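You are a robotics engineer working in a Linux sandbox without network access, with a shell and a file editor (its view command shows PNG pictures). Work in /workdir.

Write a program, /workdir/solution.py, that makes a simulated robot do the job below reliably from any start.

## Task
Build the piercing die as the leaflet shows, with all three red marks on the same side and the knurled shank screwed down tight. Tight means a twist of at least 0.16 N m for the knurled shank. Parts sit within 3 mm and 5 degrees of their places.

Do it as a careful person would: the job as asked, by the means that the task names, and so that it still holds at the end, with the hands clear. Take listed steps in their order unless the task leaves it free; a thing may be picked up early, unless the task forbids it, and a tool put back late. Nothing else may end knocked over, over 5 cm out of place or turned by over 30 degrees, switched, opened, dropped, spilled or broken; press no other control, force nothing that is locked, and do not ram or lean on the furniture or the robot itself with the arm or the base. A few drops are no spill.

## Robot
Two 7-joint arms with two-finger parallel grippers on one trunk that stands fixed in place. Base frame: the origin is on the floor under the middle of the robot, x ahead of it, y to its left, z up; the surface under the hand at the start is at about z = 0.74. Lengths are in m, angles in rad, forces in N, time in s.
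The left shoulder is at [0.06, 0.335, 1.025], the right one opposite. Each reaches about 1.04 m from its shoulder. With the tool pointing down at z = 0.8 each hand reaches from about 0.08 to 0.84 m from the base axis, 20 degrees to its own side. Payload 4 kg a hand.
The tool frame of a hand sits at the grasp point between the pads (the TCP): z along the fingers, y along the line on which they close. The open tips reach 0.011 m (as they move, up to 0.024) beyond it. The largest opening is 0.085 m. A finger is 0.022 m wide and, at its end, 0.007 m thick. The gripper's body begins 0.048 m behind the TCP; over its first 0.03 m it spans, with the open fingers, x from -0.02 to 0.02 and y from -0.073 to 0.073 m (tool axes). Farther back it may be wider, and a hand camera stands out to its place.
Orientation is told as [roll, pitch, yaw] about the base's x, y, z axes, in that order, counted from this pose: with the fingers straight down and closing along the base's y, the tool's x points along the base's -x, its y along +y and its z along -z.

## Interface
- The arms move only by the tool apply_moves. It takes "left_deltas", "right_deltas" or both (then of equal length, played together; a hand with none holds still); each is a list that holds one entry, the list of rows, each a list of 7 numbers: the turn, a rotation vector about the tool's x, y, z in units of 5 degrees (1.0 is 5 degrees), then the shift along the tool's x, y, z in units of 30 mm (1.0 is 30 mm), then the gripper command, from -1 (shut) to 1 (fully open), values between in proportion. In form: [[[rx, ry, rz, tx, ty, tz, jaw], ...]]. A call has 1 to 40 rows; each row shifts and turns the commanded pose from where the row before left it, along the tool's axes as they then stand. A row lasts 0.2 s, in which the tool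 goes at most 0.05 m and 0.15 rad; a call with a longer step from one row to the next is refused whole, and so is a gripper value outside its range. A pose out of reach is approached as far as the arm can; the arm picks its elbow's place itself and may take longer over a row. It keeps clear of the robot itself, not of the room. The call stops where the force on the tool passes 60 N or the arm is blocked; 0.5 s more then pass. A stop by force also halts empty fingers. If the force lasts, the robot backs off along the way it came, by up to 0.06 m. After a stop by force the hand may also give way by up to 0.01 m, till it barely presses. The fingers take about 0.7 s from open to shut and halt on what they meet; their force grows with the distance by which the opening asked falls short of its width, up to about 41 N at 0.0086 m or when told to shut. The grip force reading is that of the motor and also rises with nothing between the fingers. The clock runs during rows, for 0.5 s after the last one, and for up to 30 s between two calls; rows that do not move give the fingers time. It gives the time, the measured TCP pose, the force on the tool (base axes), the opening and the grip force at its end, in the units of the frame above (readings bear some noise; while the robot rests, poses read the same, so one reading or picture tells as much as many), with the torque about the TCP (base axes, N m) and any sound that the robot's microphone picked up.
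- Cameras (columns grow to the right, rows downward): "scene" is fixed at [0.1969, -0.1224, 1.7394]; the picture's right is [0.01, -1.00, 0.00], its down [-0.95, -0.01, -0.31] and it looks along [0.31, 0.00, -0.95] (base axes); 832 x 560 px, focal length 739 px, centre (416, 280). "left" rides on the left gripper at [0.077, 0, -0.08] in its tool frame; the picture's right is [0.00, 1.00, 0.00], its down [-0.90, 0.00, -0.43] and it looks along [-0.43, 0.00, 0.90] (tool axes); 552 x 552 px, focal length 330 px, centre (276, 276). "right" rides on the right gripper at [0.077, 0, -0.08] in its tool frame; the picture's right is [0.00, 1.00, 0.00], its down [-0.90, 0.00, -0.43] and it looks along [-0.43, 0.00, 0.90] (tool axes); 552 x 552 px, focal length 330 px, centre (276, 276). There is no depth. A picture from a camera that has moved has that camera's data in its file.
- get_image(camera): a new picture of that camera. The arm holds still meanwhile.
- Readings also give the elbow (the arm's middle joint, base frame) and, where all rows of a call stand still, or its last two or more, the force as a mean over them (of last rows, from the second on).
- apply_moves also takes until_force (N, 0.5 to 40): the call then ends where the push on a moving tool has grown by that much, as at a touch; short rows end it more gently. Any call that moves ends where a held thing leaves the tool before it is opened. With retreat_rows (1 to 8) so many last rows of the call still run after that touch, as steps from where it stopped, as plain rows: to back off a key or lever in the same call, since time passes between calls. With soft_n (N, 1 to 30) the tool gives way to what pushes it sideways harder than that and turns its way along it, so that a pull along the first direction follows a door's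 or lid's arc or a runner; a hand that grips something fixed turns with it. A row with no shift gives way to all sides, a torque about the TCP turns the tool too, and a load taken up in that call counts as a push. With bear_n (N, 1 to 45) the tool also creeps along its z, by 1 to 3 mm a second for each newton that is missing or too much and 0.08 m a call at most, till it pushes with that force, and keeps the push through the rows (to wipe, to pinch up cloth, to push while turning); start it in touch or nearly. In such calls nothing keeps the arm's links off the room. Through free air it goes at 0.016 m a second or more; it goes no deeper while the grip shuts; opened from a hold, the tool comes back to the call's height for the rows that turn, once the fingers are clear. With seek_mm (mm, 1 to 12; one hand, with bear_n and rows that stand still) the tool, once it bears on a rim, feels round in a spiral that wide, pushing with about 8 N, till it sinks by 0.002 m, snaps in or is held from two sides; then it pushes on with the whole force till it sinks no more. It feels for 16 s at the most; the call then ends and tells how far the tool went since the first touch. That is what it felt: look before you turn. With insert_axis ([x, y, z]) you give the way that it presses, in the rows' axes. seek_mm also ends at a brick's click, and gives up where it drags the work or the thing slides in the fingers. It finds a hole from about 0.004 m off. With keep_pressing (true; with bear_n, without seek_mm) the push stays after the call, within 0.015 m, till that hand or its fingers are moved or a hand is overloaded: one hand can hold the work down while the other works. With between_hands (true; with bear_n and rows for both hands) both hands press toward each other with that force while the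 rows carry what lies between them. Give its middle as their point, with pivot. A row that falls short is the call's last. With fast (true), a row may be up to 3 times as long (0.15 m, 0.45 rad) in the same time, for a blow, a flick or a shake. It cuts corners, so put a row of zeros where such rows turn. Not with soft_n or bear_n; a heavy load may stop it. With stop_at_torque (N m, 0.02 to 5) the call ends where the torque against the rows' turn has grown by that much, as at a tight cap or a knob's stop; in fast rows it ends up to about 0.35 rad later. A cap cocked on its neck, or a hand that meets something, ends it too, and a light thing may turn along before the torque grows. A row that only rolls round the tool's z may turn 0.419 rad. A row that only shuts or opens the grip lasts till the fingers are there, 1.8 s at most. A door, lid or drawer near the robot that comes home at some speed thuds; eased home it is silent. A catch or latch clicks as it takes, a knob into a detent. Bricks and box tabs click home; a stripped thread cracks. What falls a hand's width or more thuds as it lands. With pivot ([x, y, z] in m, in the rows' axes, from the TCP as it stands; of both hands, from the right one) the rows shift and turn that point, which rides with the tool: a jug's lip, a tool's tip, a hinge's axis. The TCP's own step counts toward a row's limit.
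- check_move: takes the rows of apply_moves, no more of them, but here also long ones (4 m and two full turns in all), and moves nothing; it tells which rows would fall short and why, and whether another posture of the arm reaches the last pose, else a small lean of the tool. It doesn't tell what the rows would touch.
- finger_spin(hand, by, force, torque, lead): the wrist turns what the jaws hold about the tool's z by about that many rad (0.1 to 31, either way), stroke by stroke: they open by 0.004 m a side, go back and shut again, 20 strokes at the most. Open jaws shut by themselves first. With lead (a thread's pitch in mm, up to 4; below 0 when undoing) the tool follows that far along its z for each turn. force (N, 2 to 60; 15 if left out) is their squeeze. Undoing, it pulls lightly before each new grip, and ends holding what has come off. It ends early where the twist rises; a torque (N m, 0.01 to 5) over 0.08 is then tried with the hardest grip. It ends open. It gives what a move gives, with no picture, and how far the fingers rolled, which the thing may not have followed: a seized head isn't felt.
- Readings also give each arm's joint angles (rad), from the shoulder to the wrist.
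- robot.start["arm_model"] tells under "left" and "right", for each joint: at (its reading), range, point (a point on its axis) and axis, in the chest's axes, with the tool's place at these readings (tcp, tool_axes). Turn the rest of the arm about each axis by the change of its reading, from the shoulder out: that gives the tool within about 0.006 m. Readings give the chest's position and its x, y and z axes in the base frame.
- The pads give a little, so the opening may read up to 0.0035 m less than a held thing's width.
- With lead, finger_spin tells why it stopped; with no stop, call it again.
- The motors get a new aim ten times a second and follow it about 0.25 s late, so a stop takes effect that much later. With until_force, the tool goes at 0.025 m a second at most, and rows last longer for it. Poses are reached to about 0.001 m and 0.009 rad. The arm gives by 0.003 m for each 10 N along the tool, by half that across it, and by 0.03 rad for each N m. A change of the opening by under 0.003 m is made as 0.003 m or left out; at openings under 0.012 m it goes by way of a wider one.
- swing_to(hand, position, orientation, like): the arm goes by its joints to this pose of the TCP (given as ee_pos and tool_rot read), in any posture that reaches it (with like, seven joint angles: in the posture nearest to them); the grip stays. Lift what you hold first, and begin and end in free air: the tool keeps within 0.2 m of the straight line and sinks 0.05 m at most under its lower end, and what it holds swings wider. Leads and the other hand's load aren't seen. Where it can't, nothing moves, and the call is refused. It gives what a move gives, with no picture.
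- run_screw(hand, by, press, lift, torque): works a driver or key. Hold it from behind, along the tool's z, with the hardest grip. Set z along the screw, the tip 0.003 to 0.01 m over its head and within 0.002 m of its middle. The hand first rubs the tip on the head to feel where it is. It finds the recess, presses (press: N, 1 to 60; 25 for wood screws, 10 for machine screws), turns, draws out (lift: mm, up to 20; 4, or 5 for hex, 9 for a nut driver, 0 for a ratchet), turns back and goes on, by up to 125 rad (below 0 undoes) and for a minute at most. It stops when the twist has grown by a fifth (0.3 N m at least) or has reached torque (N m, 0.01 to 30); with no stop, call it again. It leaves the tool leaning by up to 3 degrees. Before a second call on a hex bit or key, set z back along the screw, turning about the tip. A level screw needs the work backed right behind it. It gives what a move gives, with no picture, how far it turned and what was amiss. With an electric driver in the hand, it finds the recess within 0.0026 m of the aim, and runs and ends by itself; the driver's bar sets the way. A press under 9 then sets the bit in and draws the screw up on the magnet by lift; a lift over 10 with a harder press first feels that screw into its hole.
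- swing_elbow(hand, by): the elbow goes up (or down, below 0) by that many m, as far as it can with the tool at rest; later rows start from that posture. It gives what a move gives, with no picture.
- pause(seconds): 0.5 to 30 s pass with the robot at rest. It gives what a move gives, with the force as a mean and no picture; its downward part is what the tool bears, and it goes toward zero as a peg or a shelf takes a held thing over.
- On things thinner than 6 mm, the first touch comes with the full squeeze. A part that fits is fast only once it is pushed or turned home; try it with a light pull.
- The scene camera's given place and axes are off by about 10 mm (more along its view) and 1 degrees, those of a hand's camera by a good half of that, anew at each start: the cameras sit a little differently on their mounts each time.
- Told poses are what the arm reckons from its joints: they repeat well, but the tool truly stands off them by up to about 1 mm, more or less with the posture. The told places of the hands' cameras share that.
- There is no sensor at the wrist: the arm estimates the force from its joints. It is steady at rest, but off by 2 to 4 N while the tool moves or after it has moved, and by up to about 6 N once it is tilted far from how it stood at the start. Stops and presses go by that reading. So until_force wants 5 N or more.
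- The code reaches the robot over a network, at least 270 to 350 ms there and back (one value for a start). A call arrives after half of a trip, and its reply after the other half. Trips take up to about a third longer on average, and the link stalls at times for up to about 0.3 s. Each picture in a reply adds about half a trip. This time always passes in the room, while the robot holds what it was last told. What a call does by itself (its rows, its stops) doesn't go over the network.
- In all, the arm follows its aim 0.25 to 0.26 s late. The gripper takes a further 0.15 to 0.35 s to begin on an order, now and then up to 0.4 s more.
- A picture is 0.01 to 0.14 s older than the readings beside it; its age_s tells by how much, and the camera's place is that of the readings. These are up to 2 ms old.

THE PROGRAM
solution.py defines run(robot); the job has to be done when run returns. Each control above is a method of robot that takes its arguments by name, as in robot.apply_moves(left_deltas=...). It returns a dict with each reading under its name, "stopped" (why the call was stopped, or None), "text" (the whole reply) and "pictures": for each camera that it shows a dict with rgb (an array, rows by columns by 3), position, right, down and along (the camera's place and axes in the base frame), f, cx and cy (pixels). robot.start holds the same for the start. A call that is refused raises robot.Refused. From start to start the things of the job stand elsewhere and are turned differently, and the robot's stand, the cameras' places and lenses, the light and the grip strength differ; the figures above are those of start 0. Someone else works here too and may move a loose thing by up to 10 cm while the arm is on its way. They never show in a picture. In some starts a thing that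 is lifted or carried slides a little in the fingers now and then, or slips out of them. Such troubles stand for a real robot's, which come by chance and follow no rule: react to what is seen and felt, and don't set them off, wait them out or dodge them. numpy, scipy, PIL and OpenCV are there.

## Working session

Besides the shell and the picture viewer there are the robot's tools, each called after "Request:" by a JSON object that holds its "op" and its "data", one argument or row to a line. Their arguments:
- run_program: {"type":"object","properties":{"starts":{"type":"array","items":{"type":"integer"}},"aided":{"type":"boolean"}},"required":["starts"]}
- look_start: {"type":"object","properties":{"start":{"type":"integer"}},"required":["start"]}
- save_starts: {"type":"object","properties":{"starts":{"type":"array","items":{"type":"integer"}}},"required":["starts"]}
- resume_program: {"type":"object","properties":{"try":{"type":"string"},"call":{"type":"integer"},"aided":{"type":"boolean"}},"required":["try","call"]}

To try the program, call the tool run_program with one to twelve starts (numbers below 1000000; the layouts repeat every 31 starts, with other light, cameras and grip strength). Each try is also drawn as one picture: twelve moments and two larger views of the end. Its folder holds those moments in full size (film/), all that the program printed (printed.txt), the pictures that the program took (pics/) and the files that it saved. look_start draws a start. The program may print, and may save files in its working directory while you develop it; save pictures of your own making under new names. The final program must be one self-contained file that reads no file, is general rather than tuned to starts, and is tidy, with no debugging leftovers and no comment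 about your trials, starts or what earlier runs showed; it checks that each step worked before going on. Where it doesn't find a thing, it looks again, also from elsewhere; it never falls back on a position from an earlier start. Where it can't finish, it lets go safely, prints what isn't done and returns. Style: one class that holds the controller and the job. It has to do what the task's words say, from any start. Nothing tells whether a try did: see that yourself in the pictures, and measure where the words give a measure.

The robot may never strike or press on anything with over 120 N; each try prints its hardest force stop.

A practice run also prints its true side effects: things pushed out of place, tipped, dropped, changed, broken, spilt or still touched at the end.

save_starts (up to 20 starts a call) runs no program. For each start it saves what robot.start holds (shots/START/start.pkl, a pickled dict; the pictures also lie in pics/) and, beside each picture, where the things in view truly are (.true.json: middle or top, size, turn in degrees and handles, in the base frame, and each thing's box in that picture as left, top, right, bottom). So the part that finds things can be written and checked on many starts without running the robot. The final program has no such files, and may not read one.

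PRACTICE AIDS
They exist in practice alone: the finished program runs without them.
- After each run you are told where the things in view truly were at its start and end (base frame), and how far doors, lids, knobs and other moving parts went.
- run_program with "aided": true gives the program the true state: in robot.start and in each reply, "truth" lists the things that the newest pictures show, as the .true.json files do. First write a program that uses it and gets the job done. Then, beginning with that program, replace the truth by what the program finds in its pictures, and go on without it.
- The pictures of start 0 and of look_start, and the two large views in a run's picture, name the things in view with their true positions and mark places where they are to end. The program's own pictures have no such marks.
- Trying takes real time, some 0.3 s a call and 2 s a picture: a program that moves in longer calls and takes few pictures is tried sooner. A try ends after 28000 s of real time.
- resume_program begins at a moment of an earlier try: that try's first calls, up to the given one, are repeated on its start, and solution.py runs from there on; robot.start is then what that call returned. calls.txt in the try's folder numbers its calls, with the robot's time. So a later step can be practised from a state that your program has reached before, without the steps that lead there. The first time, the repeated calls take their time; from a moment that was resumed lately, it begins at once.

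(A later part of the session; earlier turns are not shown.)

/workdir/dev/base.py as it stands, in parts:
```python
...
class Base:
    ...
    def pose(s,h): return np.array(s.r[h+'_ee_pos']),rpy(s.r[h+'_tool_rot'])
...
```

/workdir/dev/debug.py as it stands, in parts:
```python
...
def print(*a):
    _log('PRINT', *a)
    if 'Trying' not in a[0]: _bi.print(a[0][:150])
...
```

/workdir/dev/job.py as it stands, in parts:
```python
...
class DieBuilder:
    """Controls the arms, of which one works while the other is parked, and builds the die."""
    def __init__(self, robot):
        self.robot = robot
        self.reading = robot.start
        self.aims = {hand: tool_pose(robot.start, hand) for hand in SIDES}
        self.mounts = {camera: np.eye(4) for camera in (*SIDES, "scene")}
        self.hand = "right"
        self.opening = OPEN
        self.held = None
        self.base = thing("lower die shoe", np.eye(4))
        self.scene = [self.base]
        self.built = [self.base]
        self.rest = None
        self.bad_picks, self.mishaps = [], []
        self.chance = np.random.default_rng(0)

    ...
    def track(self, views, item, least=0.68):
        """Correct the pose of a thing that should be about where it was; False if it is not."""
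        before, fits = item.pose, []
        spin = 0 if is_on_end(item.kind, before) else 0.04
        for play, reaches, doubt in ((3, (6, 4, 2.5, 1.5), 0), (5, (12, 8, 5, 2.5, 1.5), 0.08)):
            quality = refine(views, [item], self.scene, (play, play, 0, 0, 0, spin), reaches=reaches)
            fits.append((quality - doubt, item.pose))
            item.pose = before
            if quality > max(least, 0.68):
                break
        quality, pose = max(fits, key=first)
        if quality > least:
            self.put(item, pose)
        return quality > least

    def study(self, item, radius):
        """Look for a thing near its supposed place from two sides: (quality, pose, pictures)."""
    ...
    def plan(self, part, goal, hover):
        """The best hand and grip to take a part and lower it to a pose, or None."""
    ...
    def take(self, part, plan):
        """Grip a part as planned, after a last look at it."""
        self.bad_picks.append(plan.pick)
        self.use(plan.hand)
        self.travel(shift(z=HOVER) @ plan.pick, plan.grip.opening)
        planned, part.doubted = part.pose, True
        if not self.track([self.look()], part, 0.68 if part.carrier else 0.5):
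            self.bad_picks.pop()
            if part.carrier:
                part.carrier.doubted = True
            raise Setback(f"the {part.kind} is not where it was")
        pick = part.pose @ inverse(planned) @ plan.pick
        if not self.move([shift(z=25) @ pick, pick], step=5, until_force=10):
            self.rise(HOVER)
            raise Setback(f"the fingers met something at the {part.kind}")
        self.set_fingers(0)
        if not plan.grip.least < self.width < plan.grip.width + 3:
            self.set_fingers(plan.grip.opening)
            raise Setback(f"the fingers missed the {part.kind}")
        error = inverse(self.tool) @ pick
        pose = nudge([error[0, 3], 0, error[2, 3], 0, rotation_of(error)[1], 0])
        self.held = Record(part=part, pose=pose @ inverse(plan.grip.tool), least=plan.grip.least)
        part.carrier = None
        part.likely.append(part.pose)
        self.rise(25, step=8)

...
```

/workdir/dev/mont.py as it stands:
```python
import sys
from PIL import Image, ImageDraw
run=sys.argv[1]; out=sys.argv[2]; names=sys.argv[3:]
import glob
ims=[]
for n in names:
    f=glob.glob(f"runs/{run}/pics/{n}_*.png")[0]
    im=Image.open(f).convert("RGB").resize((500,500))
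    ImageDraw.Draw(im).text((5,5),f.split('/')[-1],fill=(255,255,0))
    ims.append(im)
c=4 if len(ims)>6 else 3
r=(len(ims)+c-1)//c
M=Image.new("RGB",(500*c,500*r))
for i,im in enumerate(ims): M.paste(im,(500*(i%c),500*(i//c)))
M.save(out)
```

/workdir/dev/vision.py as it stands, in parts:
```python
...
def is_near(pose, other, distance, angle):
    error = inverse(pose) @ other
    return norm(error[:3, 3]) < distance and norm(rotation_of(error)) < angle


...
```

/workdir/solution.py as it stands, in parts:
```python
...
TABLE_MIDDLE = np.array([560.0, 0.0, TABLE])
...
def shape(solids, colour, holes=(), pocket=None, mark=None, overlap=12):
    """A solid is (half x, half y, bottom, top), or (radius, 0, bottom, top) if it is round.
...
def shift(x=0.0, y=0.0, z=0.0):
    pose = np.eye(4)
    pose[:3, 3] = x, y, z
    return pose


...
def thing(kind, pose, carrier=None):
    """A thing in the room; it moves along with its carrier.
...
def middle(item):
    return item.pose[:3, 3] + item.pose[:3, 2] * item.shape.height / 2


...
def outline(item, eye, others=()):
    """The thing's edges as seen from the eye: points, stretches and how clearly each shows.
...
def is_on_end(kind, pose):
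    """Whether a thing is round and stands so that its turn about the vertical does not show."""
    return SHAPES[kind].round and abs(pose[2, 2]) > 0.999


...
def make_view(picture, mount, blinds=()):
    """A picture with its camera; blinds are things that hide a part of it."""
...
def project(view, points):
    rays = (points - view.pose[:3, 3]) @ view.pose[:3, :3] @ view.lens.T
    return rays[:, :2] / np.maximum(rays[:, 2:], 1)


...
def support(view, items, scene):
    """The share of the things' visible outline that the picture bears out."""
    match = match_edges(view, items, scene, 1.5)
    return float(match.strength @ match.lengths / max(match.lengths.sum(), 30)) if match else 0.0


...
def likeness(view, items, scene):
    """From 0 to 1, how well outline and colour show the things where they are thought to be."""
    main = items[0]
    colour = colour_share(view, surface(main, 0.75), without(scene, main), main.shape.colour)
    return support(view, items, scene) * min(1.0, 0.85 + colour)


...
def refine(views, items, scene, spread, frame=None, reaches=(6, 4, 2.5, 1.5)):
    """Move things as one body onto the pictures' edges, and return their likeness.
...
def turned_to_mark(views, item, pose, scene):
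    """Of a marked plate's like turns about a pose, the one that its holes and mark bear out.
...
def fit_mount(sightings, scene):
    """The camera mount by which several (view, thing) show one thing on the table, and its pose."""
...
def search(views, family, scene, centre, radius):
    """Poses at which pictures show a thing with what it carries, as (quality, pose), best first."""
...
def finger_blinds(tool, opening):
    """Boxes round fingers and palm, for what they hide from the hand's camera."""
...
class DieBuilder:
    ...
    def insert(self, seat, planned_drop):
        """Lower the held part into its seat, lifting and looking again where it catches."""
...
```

View /tmp/m1.png

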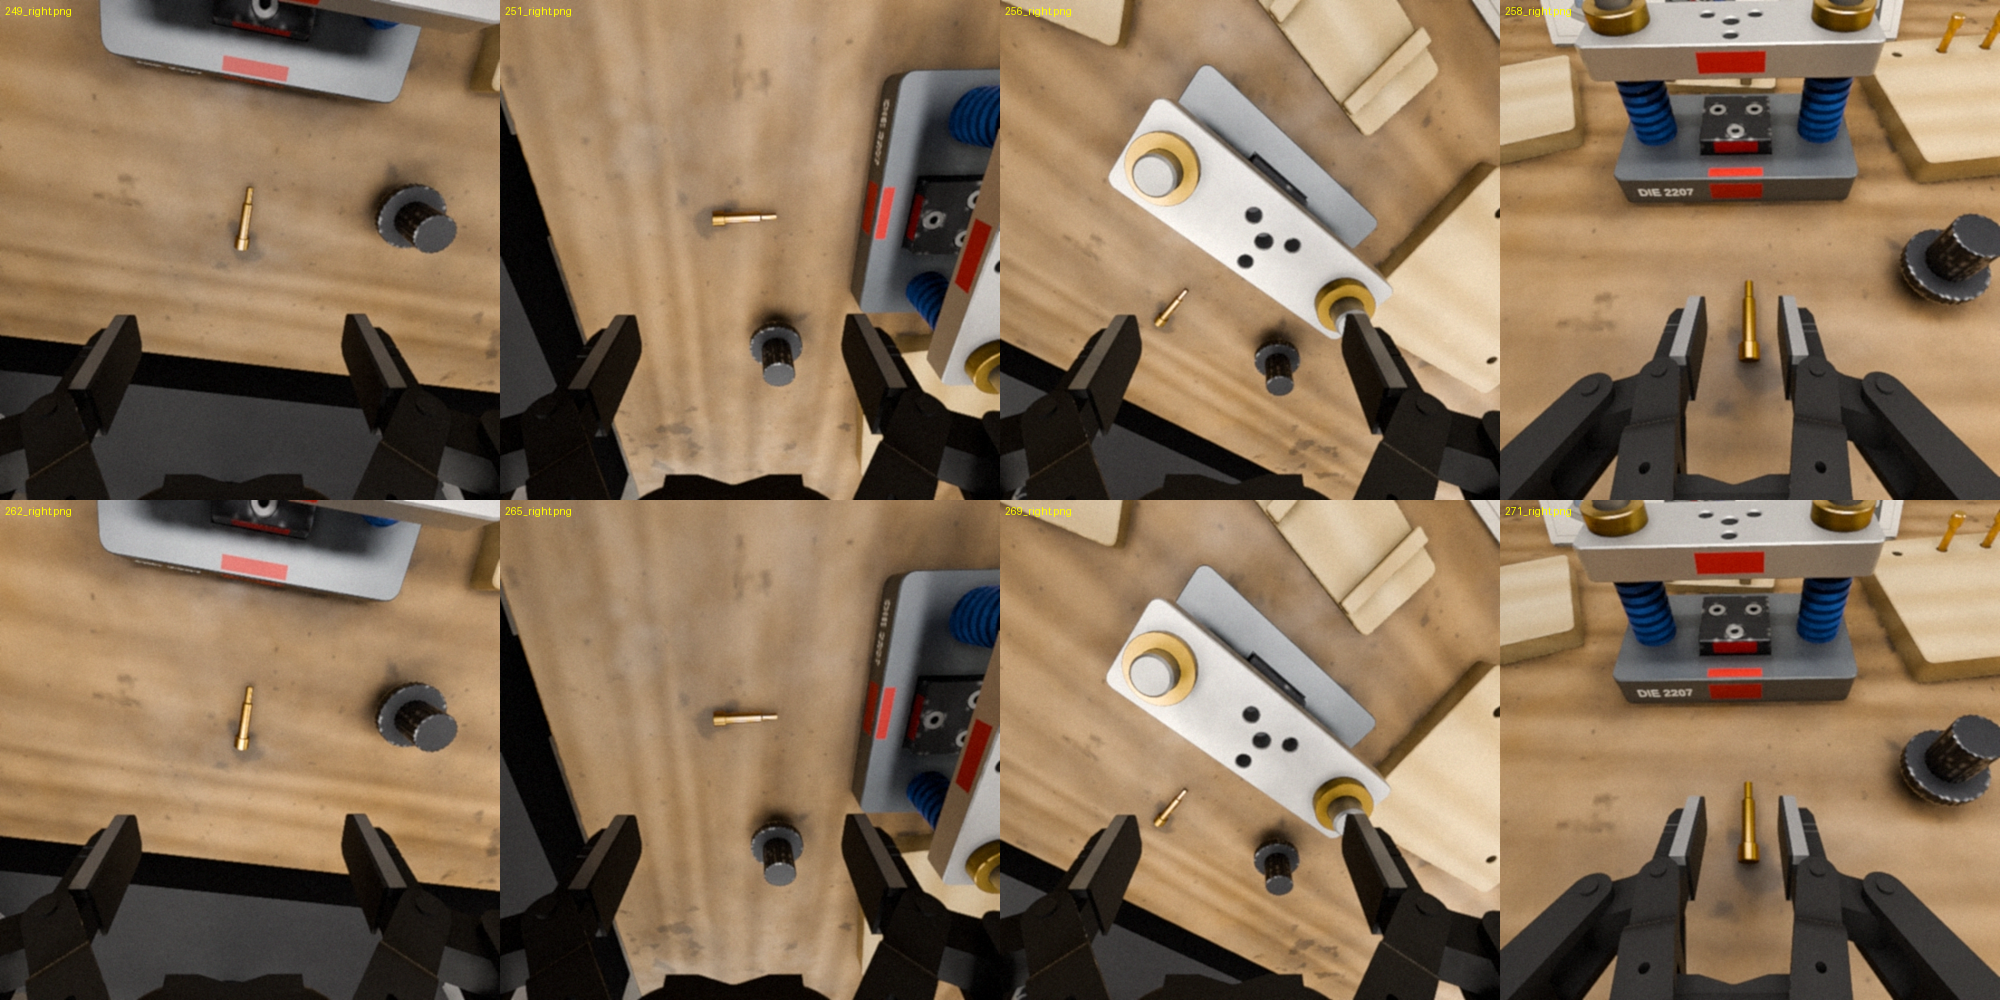

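```bash
cd /workdir; ls dev; grep -n "^def \|^class " dev/vision.py; sed -n '/^def make_view/,/^def mark_share/p' dev/vision.py | head -330
```

```text
a.png
b.png
ba.pkl
ba.py
base.py
base2.py
build.sh
calls.py
col.py
crop.py
debug.py
drops.py
e.py
ed.py
ev.sh
final_v6.py
fit.py
geo.py
good.pkl
job.py
job_v1.py
job_v2.py
job_v3.py
job_v4.py
job_v5.py
job_v6.py
lg.sh
m0.png
m1.png
m2.png
m3.png
m4.png
m5.png
mkres.py
mont.py
mount0_left.pkl
mount0_right.pkl
moved.py
o1
o2
parts0.py
raw.py
show.py
side.py
slides.py
sol.py
stats.py
t1.py
t10.py
t11.py
t12.py
t13.py
t14.py
t15.py
t16.py
t17.py
t18.py
t19.py
t2.py
t20.py
t21.py
t22.py
t23.py
t24.py
t25.py
t26.py
t27.py
t28.py
t3.py
t4.py
t5.py
t6.py
t7.py
t8.py
t9.py
tr.py
tv.py
unused.py
vision.py
vision_v1.py
vision_v2.py
vision_v3.py
vision_v4.py
vision_v5.py
vision_v6.py
x1.py
x2.py
x3.py
x4.py
x5.py
x6.py
x7.py
xr.py
37:def shape(solids, colour, holes=(), pocket=None, mark=None, overlap=12):
90:def step_of(on, places, foot, depth, drops):
122:def first(entry):
126:def turn(x=0.0, y=0.0, z=0.0):
133:def shift(x=0.0, y=0.0, z=0.0):
139:def shifts(way, lengths):
143:def nudge(values):
148:def apply(pose, points):
152:def rotation_of(pose):
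156:def yaw_of(pose):
160:def tilt_of(pose):
164:def is_near(pose, other, distance, angle):
169:def wrapped(angle):
173:def unit(vectors):
177:def grid_around(centre, radius, step):
182:def thing(kind, pose, carrier=None):
191:def kit_on(carrier):
195:def middle(item):
199:def without(items, *others):
203:def of_kind(kind, items):
207:def distance_to(item, points):
219:def hidden_by(item, points, eye):
238:def in_sight(points, eye, items):
248:def circle_edge(x, y, z, radius):
255:def line_edge(start, end):
262:def rectangle_edges(a, b, z):
268:def outline(item, eye, others=()):
300:def outlines(items, eye, others):
304:def surface(item, scale=1.0):
314:def surface_balls(item):
318:def is_on_end(kind, pose):
323:def laid(kind, attitude):
330:def resting_poses(kind):
343:def fallen_poses(kind):
353:def like_poses(kind, pose, spins=24):
366:def make_view(picture, mount, blinds=()):
382:def project(view, points):
387:def sample(image, pixels):
393:def in_picture(view, points):
398:def is_visible(view, points, scene):
402:def visible_pixels(view, points, scene):
407:def discounting(view, scene, cover=()):
416:def discounting_print(view, scene):
424:def match_edges(view, items, scene, reach):
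453:def support(view, items, scene):
459:def evidence(view, item, scene):
465:def has_colour(values, colour):
469:def colour_share(view, points, scene, colour):
474:def likeness(view, items, scene):
481:def mark_share(view, item, scene):
492:def solve(misfit, values, spread, matches, scale):
506:def misfit_of(view, match, motion):
510:def refine(views, items, scene, spread, frame=None, reaches=(6, 4, 2.5, 1.5)):
530:def turned_to_mark(views, item, pose, scene):
552:def find_leaflet(view):
576:def fit_mount(sightings, scene):
596:def plan_view(view, slack):
623:def levels_under(kind, grid, scene, eye):
644:def rough_poses(view, group, attitudes, scene, centre, radius):
687:def plausibility(view, items, scene):
695:def is_on_rest(item):
700:def is_borne(item, scene):
710:def search(views, family, scene, centre, radius):
def make_view(picture, mount, blinds=()):
    """A picture with its camera; blinds are things that hide a part of it."""
    told = shift(*np.multiply(picture["position"], 1000))
    axes = np.c_[picture["right"], picture["down"], picture["along"]]
    told[:3, :3] = Rotation.from_matrix(axes).as_matrix()
    lens = np.array([[picture["f"], 0, picture["cx"] - 0.5],
                     [0, picture["f"], picture["cy"] - 0.5], [0, 0, 1]])
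    rgb = cv2.GaussianBlur(np.asarray(picture["rgb"], np.float32) / 255, (0, 0), 0.8)
    lab = cv2.cvtColor(rgb, cv2.COLOR_RGB2Lab) * np.float32([1, 1, 1.4])
    light = lab[..., 0] / max(np.median(lab[..., 0]), 1)
    tint = np.log((rgb[..., 0] + 0.04) / (rgb[..., 2] + 0.04))
    tint -= np.percentile(tint[light >= 0.4 * np.median(light)], 75)
    return Record(told=told, pose=told @ mount, lens=lens, lab=lab, blinds=list(blinds),
                  colour=np.dstack([tint, light]), fresh=np.ones_like(tint))


def project(view, points):
    rays = (points - view.pose[:3, 3]) @ view.pose[:3, :3] @ view.lens.T
    return rays[:, :2] / np.maximum(rays[:, 2:], 1)


def sample(image, pixels):
    pixels = np.float32(pixels)
    return cv2.remap(image, pixels[..., 0], pixels[..., 1], cv2.INTER_CUBIC,
                     borderMode=cv2.BORDER_REPLICATE)


def in_picture(view, points):
    pixels = project(view, points)
    return ((pixels > 4) & (pixels < np.array(view.lab.shape[1::-1]) - 5)).all(1)


def is_visible(view, points, scene):
    return in_picture(view, points) & in_sight(points, view.pose[:3, 3], scene + view.blinds)


def visible_pixels(view, points, scene):
    """Where those of the points that the camera can see lie in its picture."""
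    return project(view, points[is_visible(view, points, scene)])


def discounting(view, scene, cover=()):
    """The view in which the edges of known things count little, unless they are covered."""
    points, stretches, _ = outlines(scene, view.pose[:3, 3], [*scene, *cover])
    inside = in_picture(view, points)
    ends = [project(view, (points + side * stretches)[inside]) for side in (-0.5, 0.5)]
    fresh = cv2.polylines(view.fresh.copy(), np.int32(np.rint(np.stack(ends, 1))), False, 0.3, 3)
    return Record(**{**vars(view), "fresh": fresh})


def discounting_print(view, scene):
    """The view in which the leaflet's drawings count little."""
    rows, columns = np.indices(view.fresh.shape).reshape(2, -1)
    far = apply(view.pose, 3000 * np.c_[columns, rows, np.ones(len(rows))] @ inverse(view.lens).T)
    beside = in_sight(far, view.pose[:3, 3], of_kind("leaflet", scene))
    return Record(**{**vars(view), "fresh": np.float32(0.5 + 0.5 * beside).reshape(view.fresh.shape)})


def match_edges(view, items, scene, reach):
    """For each visible model edge, the picture's edge within so many pixels across it."""
    edges = outlines(items, view.pose[:3, 3], scene + view.blinds)
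    inside = in_picture(view, edges[0])
    if inside.sum() < 8:
        return None
    points, stretches, weights = (column[inside] for column in edges)
    pixels = project(view, points)
    along = project(view, points + stretches) - pixels
    closeness = np.maximum(1, 150 / norm(points - view.pose[:3, 3], axis=1, keepdims=True))
    lengths, along = weights * norm(along / closeness, axis=1), unit(along) * closeness
    across = along[:, ::-1] * (-1, 1)
    steps = np.arange(-reach - 0.75, reach + 0.8, 0.25)
    track = pixels[:, None] + steps[:, None] * across[:, None]
    lanes = [sample(view.lab, track + k * along[:, None]) for k in (-1.25, 0, 1.25)]
    profile = sum(lanes) / 3
    slope = norm(profile[:, 4:] - profile[:, :-4], axis=2)
    askew = norm(lanes[2] - lanes[0], axis=2)[:, 3:-3] / 2.5
    before, here, after, steps = slope[:, :-2], slope[:, 1:-1], slope[:, 2:], steps[3:-3]
    peaks = np.where((here >= before) & (here >= after), np.maximum(here - 1.5 * askew, 0), 0)
    best = np.arange(len(points)), (np.sqrt(peaks) * np.exp(-0.4 * (steps / reach) ** 2)).argmax(1)
    bend = np.minimum(before[best] - 2 * here[best] + after[best], -1e-6)
    offset = steps[best[1]] + np.clip(0.125 * (before[best] - after[best]) / bend, -0.2, 0.2)
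    found = pixels + offset[:, None] * across
    strength = np.clip((peaks[best] - 0.5) / 1.5, 0, 1) * sample(view.fresh, found[None])[0]
    return Record(points=points, across=across / closeness ** 2, found=found, lengths=lengths,
                  strength=strength)


def support(view, items, scene):
    """The share of the things' visible outline that the picture bears out."""
    match = match_edges(view, items, scene, 1.5)
    return float(match.strength @ match.lengths / max(match.lengths.sum(), 30)) if match else 0.0


def evidence(view, item, scene):
    """The length of a thing's outline that the picture bears out, less that which it lacks."""
    match = match_edges(view, [item], scene, 1.25)
    return float((2 * match.strength - 1) @ match.lengths) if match else 0.0


def has_colour(values, colour):
    return ((values >= colour[0]) & (values <= colour[1])).all(-1)


def colour_share(view, points, scene, colour):
    pixels = visible_pixels(view, points, scene)
    return has_colour(sample(view.colour, pixels[None]), colour).mean() if len(pixels) else 1.0


def likeness(view, items, scene):
    """From 0 to 1, how well outline and colour show the things where they are thought to be."""
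    main = items[0]
    colour = colour_share(view, surface(main, 0.75), without(scene, main), main.shape.colour)
    return support(view, items, scene) * min(1.0, 0.85 + colour)


def mark_share(view, item, scene):
```

```bash
cd /workdir; sed -n '/^def outline(/,/^def make_view/p;/^def solve/,/^def turned_to_mark/p;/^def plausibility/,$p' dev/vision.py; cat > dev/x8.py <<'EOF'
import sys, json, glob, numpy as np
from PIL import Image
sys.path.insert(0,'/workdir')
import solution as S
from solution import *
def load(run,n,mount=np.eye(4)):
    f=glob.glob(f"runs/{run}/pics/{n:03d}_*.png")[0]
    j=json.load(open(f[:-4]+".json"))
    return f,j
f,j=load("030_start15485",258); print(j)
EOF
python dev/x8.py; cat dev/raw.py; cat dev/build.sh
```

```text
def outline(item, eye, others=()):
    """The thing's edges as seen from the eye: points, stretches and how clearly each shows.

    Edges with the thing itself on both sides count little, as they often lack contrast.
    """
    local_eye = (eye - item.pose[:3, 3]) @ item.pose[:3, :3]
    edges = [circle_edge(*hole) for hole in item.shape.holes]
    if item.shape.pocket:
        side, z = item.shape.pocket
        edges += rectangle_edges(side, side, z)
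    openings = sum(map(len, edges))
    for a, b, bottom, top in item.shape.solids:
        if b:
            edges += rectangle_edges(a, b, top)
            edges += rectangle_edges(a, b, bottom) if tilt_of(item.pose) > 0.1 else []
            continue
        edges += [circle_edge(0, 0, bottom, a), circle_edge(0, 0, top, a)]
        if norm(local_eye[:2]) > 1.5 * a:
            bearing = np.arctan2(local_eye[1], local_eye[0])
            for side in (-1, 1):
                angle = bearing + side * np.arccos(a / norm(local_eye[:2]))
                x, y = a * np.cos(angle), a * np.sin(angle)
                edges.append(line_edge((x, y, bottom), (x, y, top)))
    edges = np.vstack(edges)
    points, stretches = apply(item.pose, edges[:, :3]), edges[:, 3:] @ item.pose[:3, :3].T
    behind, aside = 3 * points - 2 * eye, 3.5 * unit(np.cross(points - eye, stretches))
    inner = hidden_by(item, behind + aside, eye) & hidden_by(item, behind - aside, eye)
    inner[:openings] = False
    seen = in_sight(points, eye, [item] + without(others, item))
    return points[seen], stretches[seen], np.where(inner, 0.2, 1.0)[seen]


def outlines(items, eye, others):
    return [np.concatenate(column) for column in zip(*(outline(item, eye, others) for item in items))]


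def surface(item, scale=1.0):
    """Points all over a thing's surface, or so much nearer to its axis."""
    edges = []
    for a, b, bottom, top in item.shape.solids:
        for z in np.linspace(bottom, top, 2 + int((top - bottom) / 15)):
            edges += (rectangle_edges(a, b, z) + [line_edge((0, -b, z), (0, b, z))] if b
                      else [circle_edge(0, 0, z, a)])
    return apply(item.pose, np.vstack([edge[::2, :3] for edge in edges]) * (scale, scale, 1))


def surface_balls(item):
    return np.pad(surface(item), [(0, 0), (0, 1)])


def is_on_end(kind, pose):
    """Whether a thing is round and stands so that its turn about the vertical does not show."""
    return SHAPES[kind].round and abs(pose[2, 2]) > 0.999


def laid(kind, attitude):
    """The pose of a thing turned so, on the plane z = 0 with its middle over the origin."""
    item = thing(kind, attitude)
    lift = -surface(item)[:, 2].min() if tilt_of(attitude) > 0.001 else 0
    return shift(*-middle(item)[:2], lift) @ attitude


def resting_poses(kind):
    """The ways in which a thing lies on level ground, upright first."""
    form, tilts = SHAPES[kind], {0.0}
    if not form.round:
        sides = [turn(*tilt * axis) for axis in np.eye(3)[:2] for tilt in (np.pi / 2, -np.pi / 2)]
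        return [laid(kind, attitude) for attitude in [turn()] + sides * (kind in STEPS)]
    rims = [(s * a, z) for a, _, *ends in form.solids for z in ends for s in (-1, 1)]
    hull = cv2.convexHull(np.float32(rims))[:, 0]
    sides = np.float64(np.roll(hull, -1, axis=0) - hull)
    tilts |= {round(abs(np.arctan2(dz, dr)), 4) for dr, dz in sides if np.hypot(dr, dz) > 16}
    return [laid(kind, turn(y=tilt)) for tilt in sorted(tilts) if tilt < 3 or len(form.solids) > 1]


def fallen_poses(kind):
    """The usual ways for a thing to lie, and the rarer ones: on edge or leaning on something."""
    resting = resting_poses(kind)
    if SHAPES[kind].round:
        return resting, [laid(kind, turn(y=tilt)) for tilt in (0.4, 1.0, 2.3)]
    leaning = [laid(kind, turn(*tilt * axis)) for axis in np.eye(3)[:2]
               for tilt in (-1.2, -0.8, -0.35, 0.35, 0.8, 1.2) if kind in STEPS]
    return resting[:1], resting[2:] + leaning


def like_poses(kind, pose, spins=24):
    """All poses in which a part looks as it does in this one."""
    form = SHAPES[kind]
    if not form.round:
        return pose[None]
    poses = np.array([pose @ turn(z=2 * np.pi * k / spins) for k in range(spins)])
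    if len(form.solids) == 1:
        poses = np.vstack([poses, poses @ shift(z=sum(form.solids[0][2:])) @ turn(x=np.pi)])
    return poses


# ---------------------------------------------------------------- pictures

def make_view(picture, mount, blinds=()):
def solve(misfit, values, spread, matches, scale):
    """Robust least squares on edge misfits, held near zero by the values' spread."""
    spread = np.maximum(spread, 1e-6)
    trust = np.concatenate([match.strength * np.minimum(match.lengths / 6, 0.6) for match in matches])
    for _ in range(3):
        error = misfit(values)
        slope = np.array([misfit(values + step) - error for step in np.diag(spread * 1e-3)]).T * 1e3
        weight = trust / (1 + (error / scale) ** 2)
        matrix = slope.T @ (weight[:, None] * slope) + np.eye(len(values))
        pull = slope.T @ (weight * error) + values / spread
        values = values - spread * np.linalg.solve(matrix, pull)
    return values


def misfit_of(view, match, motion):
    return ((project(view, apply(motion, match.points)) - match.found) * match.across).sum(1)


def refine(views, items, scene, spread, frame=None, reaches=(6, 4, 2.5, 1.5)):
    """Move things as one body onto the pictures' edges, and return their likeness.

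    spread tells how far they may shift along and turn about the frame's axes.
    """
    frame = shift(*middle(items[0])) if frame is None else frame
    values = np.zeros(6)
    for reach in reaches:
        pairs = [(view, match) for view in views if (match := match_edges(view, items, scene, reach))]
        if not pairs:
            return 0.0
        undo = inverse(frame @ nudge(values))
        values = solve(lambda v: np.concatenate([misfit_of(*pair, frame @ nudge(v) @ undo)
                                                 for pair in pairs]),
                       values, spread, [match for _, match in pairs], max(0.5, reach / 3))
        for item in items:
            item.pose = frame @ nudge(values) @ undo @ item.pose
    return min(likeness(view, items, scene) for view in views)


def turned_to_mark(views, item, pose, scene):
def plausibility(view, items, scene):
    """Less than 1 for things that are mostly hidden or not surrounded by wood."""
    points = outlines(items, view.pose[:3, 3], items)[0]
    seen = len(visible_pixels(view, points, scene)) / max(len(points), 1)
    ring = circle_edge(*middle(items[0])[:2], TABLE, items[0].shape.size + 25)[:, :3]
    return min(1.0, 0.5 + seen) * min(1.0, 0.6 + colour_share(view, ring, scene + items, WOOD))


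def is_on_rest(item):
    """Whether a thing is the upper shoe, lying as high as on the rest that it hides."""
    return item.kind == "upper die shoe" and abs(item.pose[2, 3] - TABLE - REST_HEIGHT) < 3


def is_borne(item, scene):
    """Whether a thing touches the table or another thing, as it must, and is not sunk in it."""
    def heights(points):
        return np.min([points[:, 2] - TABLE] + [distance_to(other, points) for other in scene], axis=0)

    touches = heights(surface(item)).min() < 4 or is_on_rest(item) and item.last_held is None
    return (touches and surface(item)[:, 2].min() > TABLE - 4
            and np.mean(heights(surface(item, 0.7)) < -1.5) < 0.4)


def search(views, family, scene, centre, radius):
    """Poses at which pictures show a thing with what it carries, as (quality, pose), best first."""
    def group(pose):
        return [thing(item.kind, pose @ inverse(family[0].pose) @ item.pose) for item in family]

    def fitted(pose, some_views, spread):
        items = group(pose)
        refine(some_views, items, scene + items, spread, reaches=(9, 6, 4, 2.5, 1.5)[small:])
        return items

    def rated(items, some_views, doubt=0.0):
        shares = [likeness(view, items, scene + items) for view in some_views]
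        if (small or kind == "shoe rest") and min(shares) > 0.4:
            shares = [likeness(discounting(view, scene, items), items, scene + items)
                      for view in some_views]
        quality = min(np.mean(shares), min(shares) + 0.08)
        quality *= max(plausibility(view, items, scene) for view in some_views)
        if len(some_views) > 1 and not is_borne(items[0], scene):
            doubt += 0.3
        return quality - doubt, items[0].pose

    kind, small = family[0].kind, family[0].shape.round
    lean = 0.3 if kind in STEPS else 0.03
    level, free = (5, 5, 0, 0, 0, 0.1), (12, 12, 12, lean, lean, 0.1)
    views = [discounting_print(view, scene) for view in views]
    hits, (usual, rare) = [], fallen_poses(kind)
    for attitudes, view in itertools.product((usual, rare if family[0].doubted else []), views[::-1]):
        if not attitudes or any(quality > 0.85 for quality, _ in hits):
            break
        rough = discounting(view, scene) if small else view
        for pose in itertools.islice(rough_poses(rough, group, attitudes, scene, centre, radius), 14):
            if attitudes is usual:
                hits.append(rated(fitted(pose, views, level), views))
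                if hits[-1][0] > 0.95:
                    break
                may_roll = small and abs(pose[2, 2]) < 0.9
                if may_roll and view is views[-1]:
                    hits.append(rated(fitted(pose, [view], level), [view], 0.12))
            items = fitted(pose, [view], free)
            if likeness(view, items, scene + items) > 0.5:
                hits.append(rated(fitted(items[0].pose, views, free), views, 0.05))
    return sorted(hits, key=lambda hit: -hit[0])
{'position': [0.3249, 0.0424, 0.9177], 'right': [-0.0054, -1.0, 0.0047], 'down': [-0.8611, 0.0022, -0.5083], 'along': [0.5083, -0.0069, -0.8611], 'f': 330.0, 'cx': 276.0, 'cy': 276.0, 'age_s': 0.033}
from tv import *
# raw.py run idx... (negative idx = from end)
run=sys.argv[1].replace('_','_start'); ims=[]; P=pics(run)
for a in sys.argv[2:]:
    if '_' in a: run=a.replace('_','_start'); P=pics(run); continue
    i=P[int(a)] if int(a)<0 else min(P,key=lambda k:abs(k-int(a))); j,v=at(run,i); im=cv2.resize(v.rgb[...,::-1].copy(),(420,420),interpolation=cv2.INTER_AREA)
    cv2.putText(im,f'{run} {i}',(4,14),0,.45,(0,255,255),1); ims.append(im)
mont(ims,min(4,len(ims)))
#!/bin/sh
# build.sh [final | extra-file]
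cd /workdir
cat dev/vision.py dev/job.py > dev/sol.py
if [ "$1" = final ]; then cp dev/sol.py solution.py; else cat dev/sol.py dev/debug.py $1 > solution.py; fi
python -c "import ast;ast.parse(open('solution.py').read())" && wc -l solution.py
```

```bash
cd /workdir; cat > dev/x8.py <<'EOF'
import sys, json, glob, numpy as np
from PIL import Image
sys.path.insert(0,'/workdir')
from solution import *
RUN="030_start15485"
def load(n,mount=np.eye(4),opening=None):
    f=glob.glob(f"runs/{RUN}/pics/{n:03d}_*.png")[0]
    j=json.load(open(f[:-4]+".json")); j['rgb']=np.array(Image.open(f).convert('RGB'))
    v=make_view(j,mount); v.rgb=j['rgb']
    cam=shift(77,0,-80); cam[:3,:3]=Rotation.from_matrix(np.c_[[0,1,0],[-.9,0,-.43],[-.43,0,.9]]).as_matrix()
    tool=v.told@inverse(cam)
    v.blinds=finger_blinds(tool,opening or 85)
    return v
base=thing("lower die shoe",shift(600,0,740)); sightings=[]; mount=np.eye(4)
v=load(11); q,p=search([v],[base],[],TABLE_MIDDLE,640)[0]; base.pose=p; print(q,p[:3,3])
for n in (14,21,24,26):
    v=load(n,mount); h=search([v],[base],[],middle(base),120)
    if h and h[0][0]>.7:
        base.pose=turned_to_mark([v],base,h[0][1],[]); sightings.append((v,thing(base.kind,base.pose)))
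        fit=fit_mount(sightings,[]); mount,base.pose=fit.mount,fit.pose; print(n,h[0][0],fit.misfit,mount[:3,3])
punch=thing("piercing punch",shift(400,40,745)); punch.doubted=True
out=[]
for a,b,c in ((249,251,258),(262,265,271),(276,278,284),(315,317,323)):
    vs=[load(a,mount),load(b,mount)]
    h=search(vs,[punch],[base],np.array([400,40,745.]),120)
    print([(round(q,2),middle(thing(punch.kind,p)).round(1),p[:3,2].round(2)) for q,p in h[:3]])
    punch.pose=h[0][1]
    v=load(c,mount,28)
    im=v.rgb[...,::-1].copy(); im=cv2.resize(im,None,fx=4,fy=4,interpolation=cv2.INTER_CUBIC)
    def draw(col):
        for p in project(v,outline(punch,v.pose[:3,3])[0]): cv2.circle(im,tuple(np.int32((p+.5)*4)),1,col,-1)
    draw((255,0,0)); before=punch.pose
    for play,reaches in ((3,(6,4,2.5,1.5)),(5,(12,8,5,2.5,1.5))):
        q=refine([v],[punch],[base,punch],(play,play,0,0,0,.04),reaches=reaches); print('  track',q,support(v,[punch],[base,punch]),middle(punch).round(1))
        if play==3: draw((0,255,0))
        punch.pose=before
    out.append(im[1150:1700,900:1300])
cv2.imwrite('/tmp/m2.png',np.hstack(out))
EOF
python dev/x8.py
```

```text
0.9152914492069775 [531.21549367  50.13770028 730.66664671]
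14 0.9154492307479024 0.35001982684981375 [ 0.16374425  2.11939956 -8.75444597]
21 0.9337301284491519 0.40614320483021144 [  3.67744664  -2.25698258 -11.12458189]
24 0.9768955247990044 0.3610875013964355 [  3.08178428  -2.3224487  -11.17755016]
26 0.9635904223184366 0.4586523720038925 [  5.49980036  -2.97891312 -11.14892393]
[(np.float64(0.76), array([380.1,  40.7, 745.1]), array([-1.  , -0.  ,  0.07])), (np.float64(0.76), array([380.2,  40.7, 745.1]), array([-1.  ,  0.01,  0.07])), (np.float64(0.72), array([379.8,  40.7, 744.5]), array([-0.99,  0.01,  0.12]))]
  track 0.41891304401570056 0.41891304401570056 [381.9  40.4 745.1]
  track 0.38813807531440137 0.38813807531440137 [381.5  43.  745.1]
[(np.float64(0.74), array([380.8,  40.9, 745.1]), array([-1.  , -0.  ,  0.07])), (np.float64(0.68), array([380.6,  40.6, 744.1]), array([-1.  ,  0.  ,  0.07])), (np.float64(0.68), array([380.5,  40.6, 744.1]), array([-0.99,  0.  ,  0.1 ]))]
  track 0.3994408253585515 0.3994408253585515 [381.4  42.8 745.1]
  track 0.3987587253396424 0.3987587253396424 [381.3  42.8 745.1]
[(np.float64(0.72), array([380.7,  40.7, 745.1]), array([-1.  , -0.  ,  0.07])), (np.float64(0.72), array([380.7,  40.7, 745.1]), array([-1.  , -0.  ,  0.07])), (np.float64(0.68), array([380.4,  40.5, 744.3]), array([-1. ,  0. ,  0.1]))]
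  track 0.40217511396458344 0.40217511396458344 [381.5  40.5 745.1]
  track 0.38756849585914477 0.38756849585914477 [381.4  42.6 745.1]
[(np.float64(0.74), array([380.6,  40.6, 745.1]), array([-1.  ,  0.01,  0.07])), (np.float64(0.73), array([380.7,  40.6, 745.1]), array([-1.  , -0.  ,  0.07])), (np.float64(0.7), array([380.5,  40.6, 744.9]), array([-1.  ,  0.  ,  0.08]))]
  track 0.4632502310737324 0.4632502310737324 [381.3  40.4 745.1]
  track 0.39765808181921075 0.39765808181921075 [381.3  42.5 745.1]
```

View /tmp/m2.png

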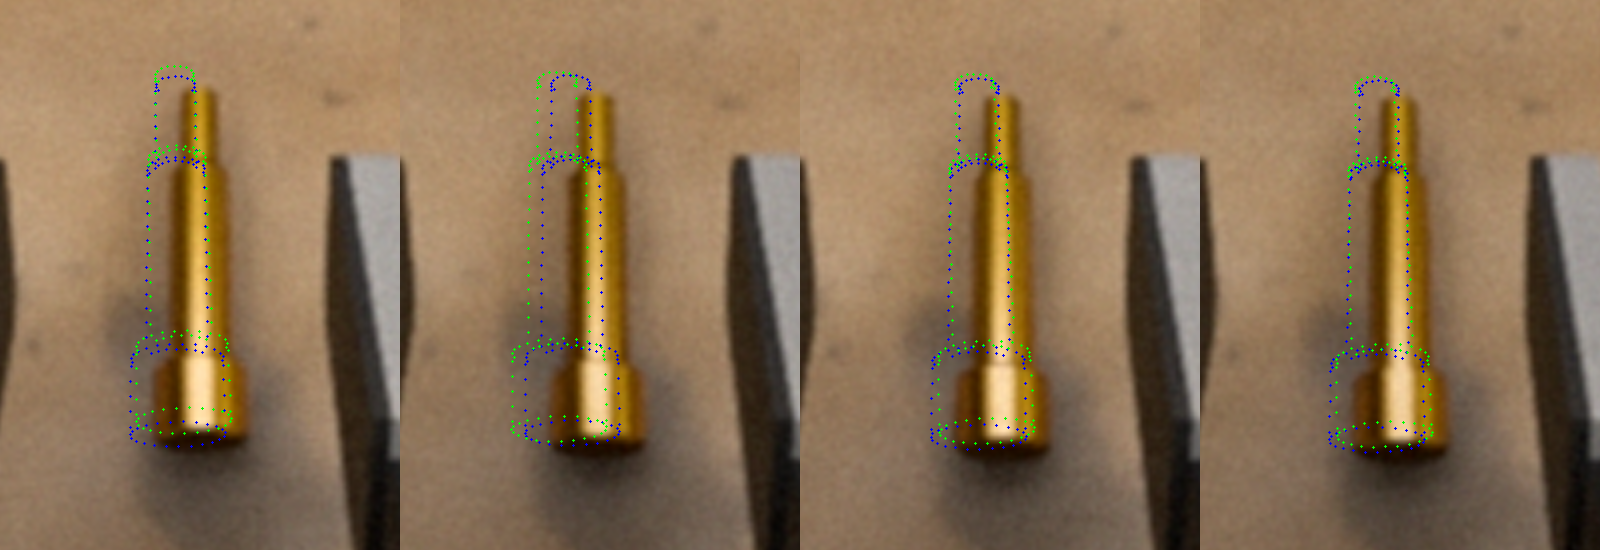

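```bash
cd /workdir; python - <<'EOF'
import re
s=open('dev/x8.py').read()
s=s.replace("""    out.append(im[1150""","""    for x,y in ((3,0),(-3,0),(0,3),(0,-3)):
        punch.pose=shift(x,y)@before
        q=refine([v],[punch],[base,punch],(3,3,0,0,0,.04)); print('  start',x,y,round(q,2),middle(punch).round(1))
        punch.pose=before
    out.append(im[1150""")
open('dev/x8.py','w').write(s)
EOF
python dev/x8.py | grep -v "^\[" | tail -24
for r in 479909 86028; do echo $r; cat runs/030_start$r/printed.txt; ls runs/030_start$r/pics | grep png | tr '\n' ' ' | sed 's/.png//g;s/_right/r/g;s/_left/l/g'; echo; done
```

```text
  track 0.41891304401570056 0.41891304401570056 [381.9  40.4 745.1]
  track 0.38813807531440137 0.38813807531440137 [381.5  43.  745.1]
  start 3 0 0.35 [382.   40.4 745.1]
  start -3 0 0.46 [379.1  40.5 745.1]
  start 0 3 0.34 [381.4  43.2 745.1]
  start 0 -3 0.79 [379.2  37.4 745.1]
  track 0.3994408253585515 0.3994408253585515 [381.4  42.8 745.1]
  track 0.3987587253396424 0.3987587253396424 [381.3  42.8 745.1]
  start 3 0 0.39 [381.4  42.8 745.1]
  start -3 0 0.47 [378.9  40.7 745.1]
  start 0 3 0.31 [381.2  43.  745.1]
  start 0 -3 0.63 [381.3  37.2 745.1]
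  track 0.40217511396458344 0.40217511396458344 [381.5  40.5 745.1]
  track 0.38756849585914477 0.38756849585914477 [381.4  42.6 745.1]
  start 3 0 0.41 [381.5  40.5 745.1]
  start -3 0 0.43 [378.7  40.6 745.1]
  start 0 3 0.3 [381.3  43.2 745.1]
  start 0 -3 0.6 [381.6  37.3 745.1]
  track 0.4632502310737324 0.4632502310737324 [381.3  40.4 745.1]
  track 0.39765808181921075 0.39765808181921075 [381.3  42.5 745.1]
  start 3 0 0.31 [381.6  40.4 745.1]
  start -3 0 0.46 [378.7  40.6 745.1]
  start 0 3 0.32 [381.2  43.3 745.1]
  start 0 -3 0.66 [381.1  37.5 745.1]
479909
Trying again: the guide bush is not where it was.
The die is built and the shank is tight.
000l 000r 000_scene 007_scene 009r 012r 018r 020r 023r 028l 031l 034l 037l 040l 042l 046r 049r 052r 054r 057r 059r 063r 069r 074r 077r 084r 089r 092r 099r 104r 107r 114r 119r 124l 129l 134l 137l 143l 147l 151l 156l 161l 167r 172r 177r 183r 185r 191r 195r 201l 206l 211l 215l 217l 219l 221l 224l 228l 233l 238l 243r 248r 253r 257r 262r 267r 271r 276r 281r 284r 289r 294r 297r 304r 311r 
86028
Trying again: the guide bush is not where it was.
The die is built and the shank is tight.
000l 000r 000_scene 007_scene 009r 012r 018r 021r 024r 029l 032l 035l 038l 041l 043l 046l 048l 053r 056r 058r 061r 064r 070r 075r 079r 086r 090r 094r 101r 105r 109r 116r 120r 125l 131l 135l 138l 144l 149l 152l 158l 163l 168l 173l 178l 183r 186r 191r 195r 201l 203l 205l 208l 210l 214l 219l 224l 228l 233l 238l 243r 249r 253r 257r 262r 267r 271r 277r 281r 284r 289r 294r 296r 303r 310r 
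```

```bash
cd /workdir; python dev/mont.py 030_start479909 /tmp/a1.png 215 217 219 ; python dev/mont.py 030_start86028 /tmp/a2.png 203 205 208; python - <<'EOF'
from PIL import Image
a,b=Image.open('/tmp/a1.png'),Image.open('/tmp/a2.png')
M=Image.new('RGB',(1500,1000)); M.paste(a,(0,0)); M.paste(b,(0,500)); M.save('/tmp/m3.png')
EOF
```

```text
(no output)
```

View /tmp/m3.png

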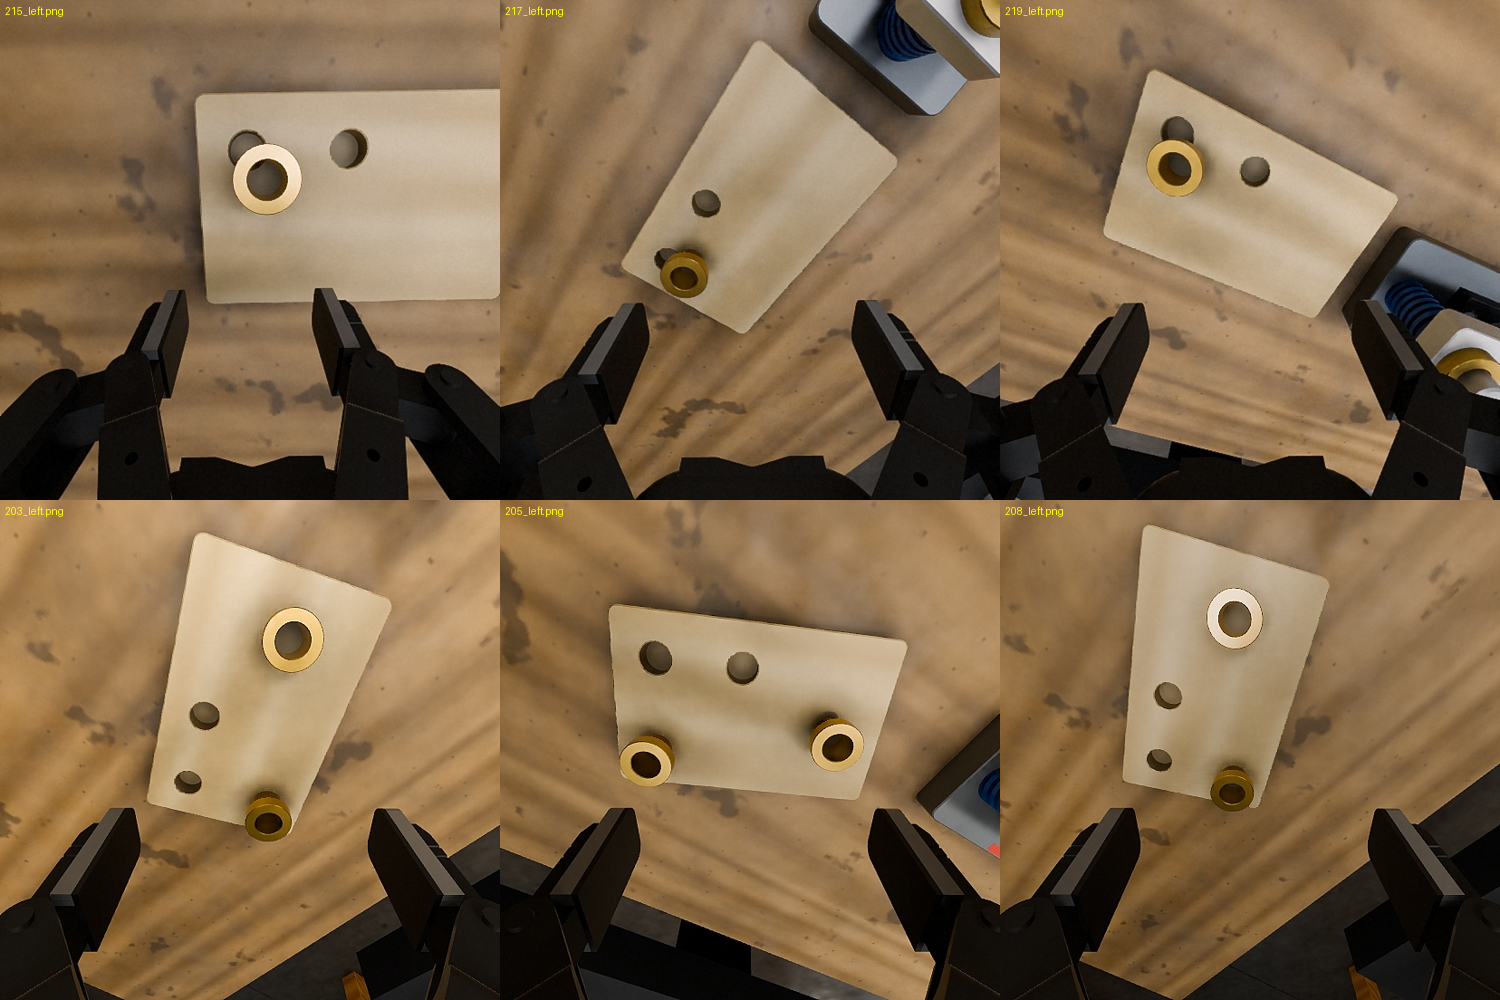

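```bash
cd /workdir; python - <<'EOF'
s=open('dev/job.py').read()
old=s[s.index("        before, fits = item.pose, []\n        spin = 0 if is_on_end"):s.index("        quality, pose = max(fits, key=first)\n        if quality > least:")]
new='''        before, fits = item.pose, []
        spin = 0 if is_on_end(item.kind, before) else 0.04
        close, wide = (3, (6, 4, 2.5, 1.5)), (5, (12, 8, 5, 2.5, 1.5))
        guesses = [(0, 0, close), (0, 0, wide)]
        if item.shape.round and not item.carrier:  # its highlight can pass for an edge
            guesses += [(x, y, close) for x, y in itertools.product((-2.5, 0, 2.5), repeat=2) if x or y]
        for x, y, (play, reaches) in guesses:
            item.pose = shift(x, y) @ before
            quality = refine(views, [item], self.scene, (play, play, 0, 0, 0, spin), reaches=reaches)
            fits.append((quality - 0.08 * bool(fits), item.pose))
            item.pose = before
            if quality > max(least, 0.68):
                break
'''
s=s.replace(old,new)
old='''            self.bad_picks.pop()
            if part.carrier:
                part.carrier.doubted = True
'''
new='''            if part.carrier:
                self.bad_picks.pop()
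                part.carrier.doubted = True
'''
assert old in s
s=s.replace(old,new)
open('dev/job.py','w').write(s)
EOF
diff dev/job_v6.py dev/job.py; sh dev/build.sh final; awk 'length>105' solution.py
cat > dev/x9.py <<'EOF'
exec(open('dev/x8.py').read().split("out=[]")[0])
import time
class R: pass
B=DieBuilder.__new__(DieBuilder); B.scene=[base,punch]; B.built=[base]
for a,b,c in ((249,251,258),(262,265,271),(276,278,284),(289,291,297),(302,304,310),(315,317,323)):
    vs=[load(a,mount),load(b,mount)]
    h=search(vs,[punch],[base],np.array([400,40,745.]),120); punch.pose=h[0][1]
    v=load(c,mount,28); t=time.time()
    ok=B.track([v],punch,.5); print(ok,middle(punch).round(1),round(likeness(v,[punch],B.scene),2),round(time.time()-t,2))
    # an empty place must still be rejected
    res=[]
    for dx,dy in ((0,35),(20,-25),(30,60),(-10,70)):
        punch.pose=shift(dx,dy)@h[0][1]; res.append(B.track([v],punch,.5))
    print('   empty',res)
EOF
python dev/x9.py
```

```text
481c481,486
<         for play, reaches, doubt in ((3, (6, 4, 2.5, 1.5), 0), (5, (12, 8, 5, 2.5, 1.5), 0.08)):
---
>         close, wide = (3, (6, 4, 2.5, 1.5)), (5, (12, 8, 5, 2.5, 1.5))
>         guesses = [(0, 0, close), (0, 0, wide)]
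>         if item.shape.round and not item.carrier:  # its highlight can pass for an edge
>             guesses += [(x, y, close) for x, y in itertools.product((-2.5, 0, 2.5), repeat=2) if x or y]
>         for x, y, (play, reaches) in guesses:
>             item.pose = shift(x, y) @ before
483c488
<             fits.append((quality - doubt, item.pose))
---
>             fits.append((quality - 0.08 * bool(fits), item.pose))
641d645
<             self.bad_picks.pop()
642a647
>                 self.bad_picks.pop()
1787 solution.py
0.9152914492069775 [531.21549367  50.13770028 730.66664671]
14 0.9154492307479024 0.35001982684981375 [ 0.16374425  2.11939956 -8.75444597]
21 0.9337301284491519 0.40614320483021144 [  3.67744664  -2.25698258 -11.12458189]
24 0.9768955247990044 0.3610875013964355 [  3.08178428  -2.3224487  -11.17755016]
26 0.9635904223184366 0.4586523720038925 [  5.49980036  -2.97891312 -11.14892393]
True [379.2  37.4 745.1] 0.78 0.06
   empty [np.False_, np.False_, np.False_, np.False_]
True [379.   37.2 745.1] 0.77 0.05
   empty [np.False_, np.False_, np.False_, np.False_]
True [378.9  37.4 745.1] 0.79 0.05
   empty [np.False_, np.False_, np.False_, np.False_]
True [379.2  37.4 745.1] 0.78 0.05
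   empty [np.False_, np.False_, np.False_, np.False_]
True [379.1  37.5 745.1] 0.76 0.05
   empty [np.False_, np.False_, np.False_, np.False_]
True [379.   37.5 745.1] 0.79 0.05
   empty [np.False_, np.False_, np.False_, np.False_]
```

```bash
cd /workdir; python - <<'EOF'
s=open('dev/job.py').read()
old='''            if part.carrier:
                self.bad_picks.pop()
                part.carrier.doubted = True
'''
new='''            if not is_near(plan.pick, self.last_miss, 8, 0.15):  # only a second miss rules it out
                self.bad_picks.pop()
            self.last_miss = plan.pick
            if part.carrier:
                part.carrier.doubted = True
'''
assert old in s
s=s.replace(old,new)
old="        self.bad_picks, self.mishaps = [], []\n"
s=s.replace(old,old+"        self.last_miss = np.eye(4)\n")
open('dev/job.py','w').write(s)
EOF
sed -n '/^def is_near/,/^def wrapped/p' dev/vision.py; sh dev/build.sh final; awk 'length>105' solution.py; diff dev/final_v6.py solution.py; python dev/x9.py | tail -4; cp solution.py dev/final_v7.py; cp dev/job.py dev/job_v7.py; md5sum solution.py
```

```text
def is_near(pose, other, distance, angle):
    error = inverse(pose) @ other
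    return norm(error[:3, 3]) < distance and norm(rotation_of(error)) < angle


def wrapped(angle):
1790 solution.py
1021a1022
>         self.last_miss = np.eye(4)
1232c1233,1238
<         for play, reaches, doubt in ((3, (6, 4, 2.5, 1.5), 0), (5, (12, 8, 5, 2.5, 1.5), 0.08)):
---
>         close, wide = (3, (6, 4, 2.5, 1.5)), (5, (12, 8, 5, 2.5, 1.5))
>         guesses = [(0, 0, close), (0, 0, wide)]
>         if item.shape.round and not item.carrier:  # its highlight can pass for an edge
>             guesses += [(x, y, close) for x, y in itertools.product((-2.5, 0, 2.5), repeat=2) if x or y]
>         for x, y, (play, reaches) in guesses:
>             item.pose = shift(x, y) @ before
1234c1240
<             fits.append((quality - doubt, item.pose))
---
>             fits.append((quality - 0.08 * bool(fits), item.pose))
1392c1398,1400
<             self.bad_picks.pop()
---
>             if not is_near(plan.pick, self.last_miss, 8, 0.15):  # only a second miss rules it out
>                 self.bad_picks.pop()
>             self.last_miss = plan.pick
True [379.1  37.5 745.1] 0.76 0.04
   empty [np.False_, np.False_, np.False_, np.False_]
True [379.   37.5 745.1] 0.79 0.05
   empty [np.False_, np.False_, np.False_, np.False_]
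b9a562ff094457b7b2a3a09b04aac6a5  solution.py
```

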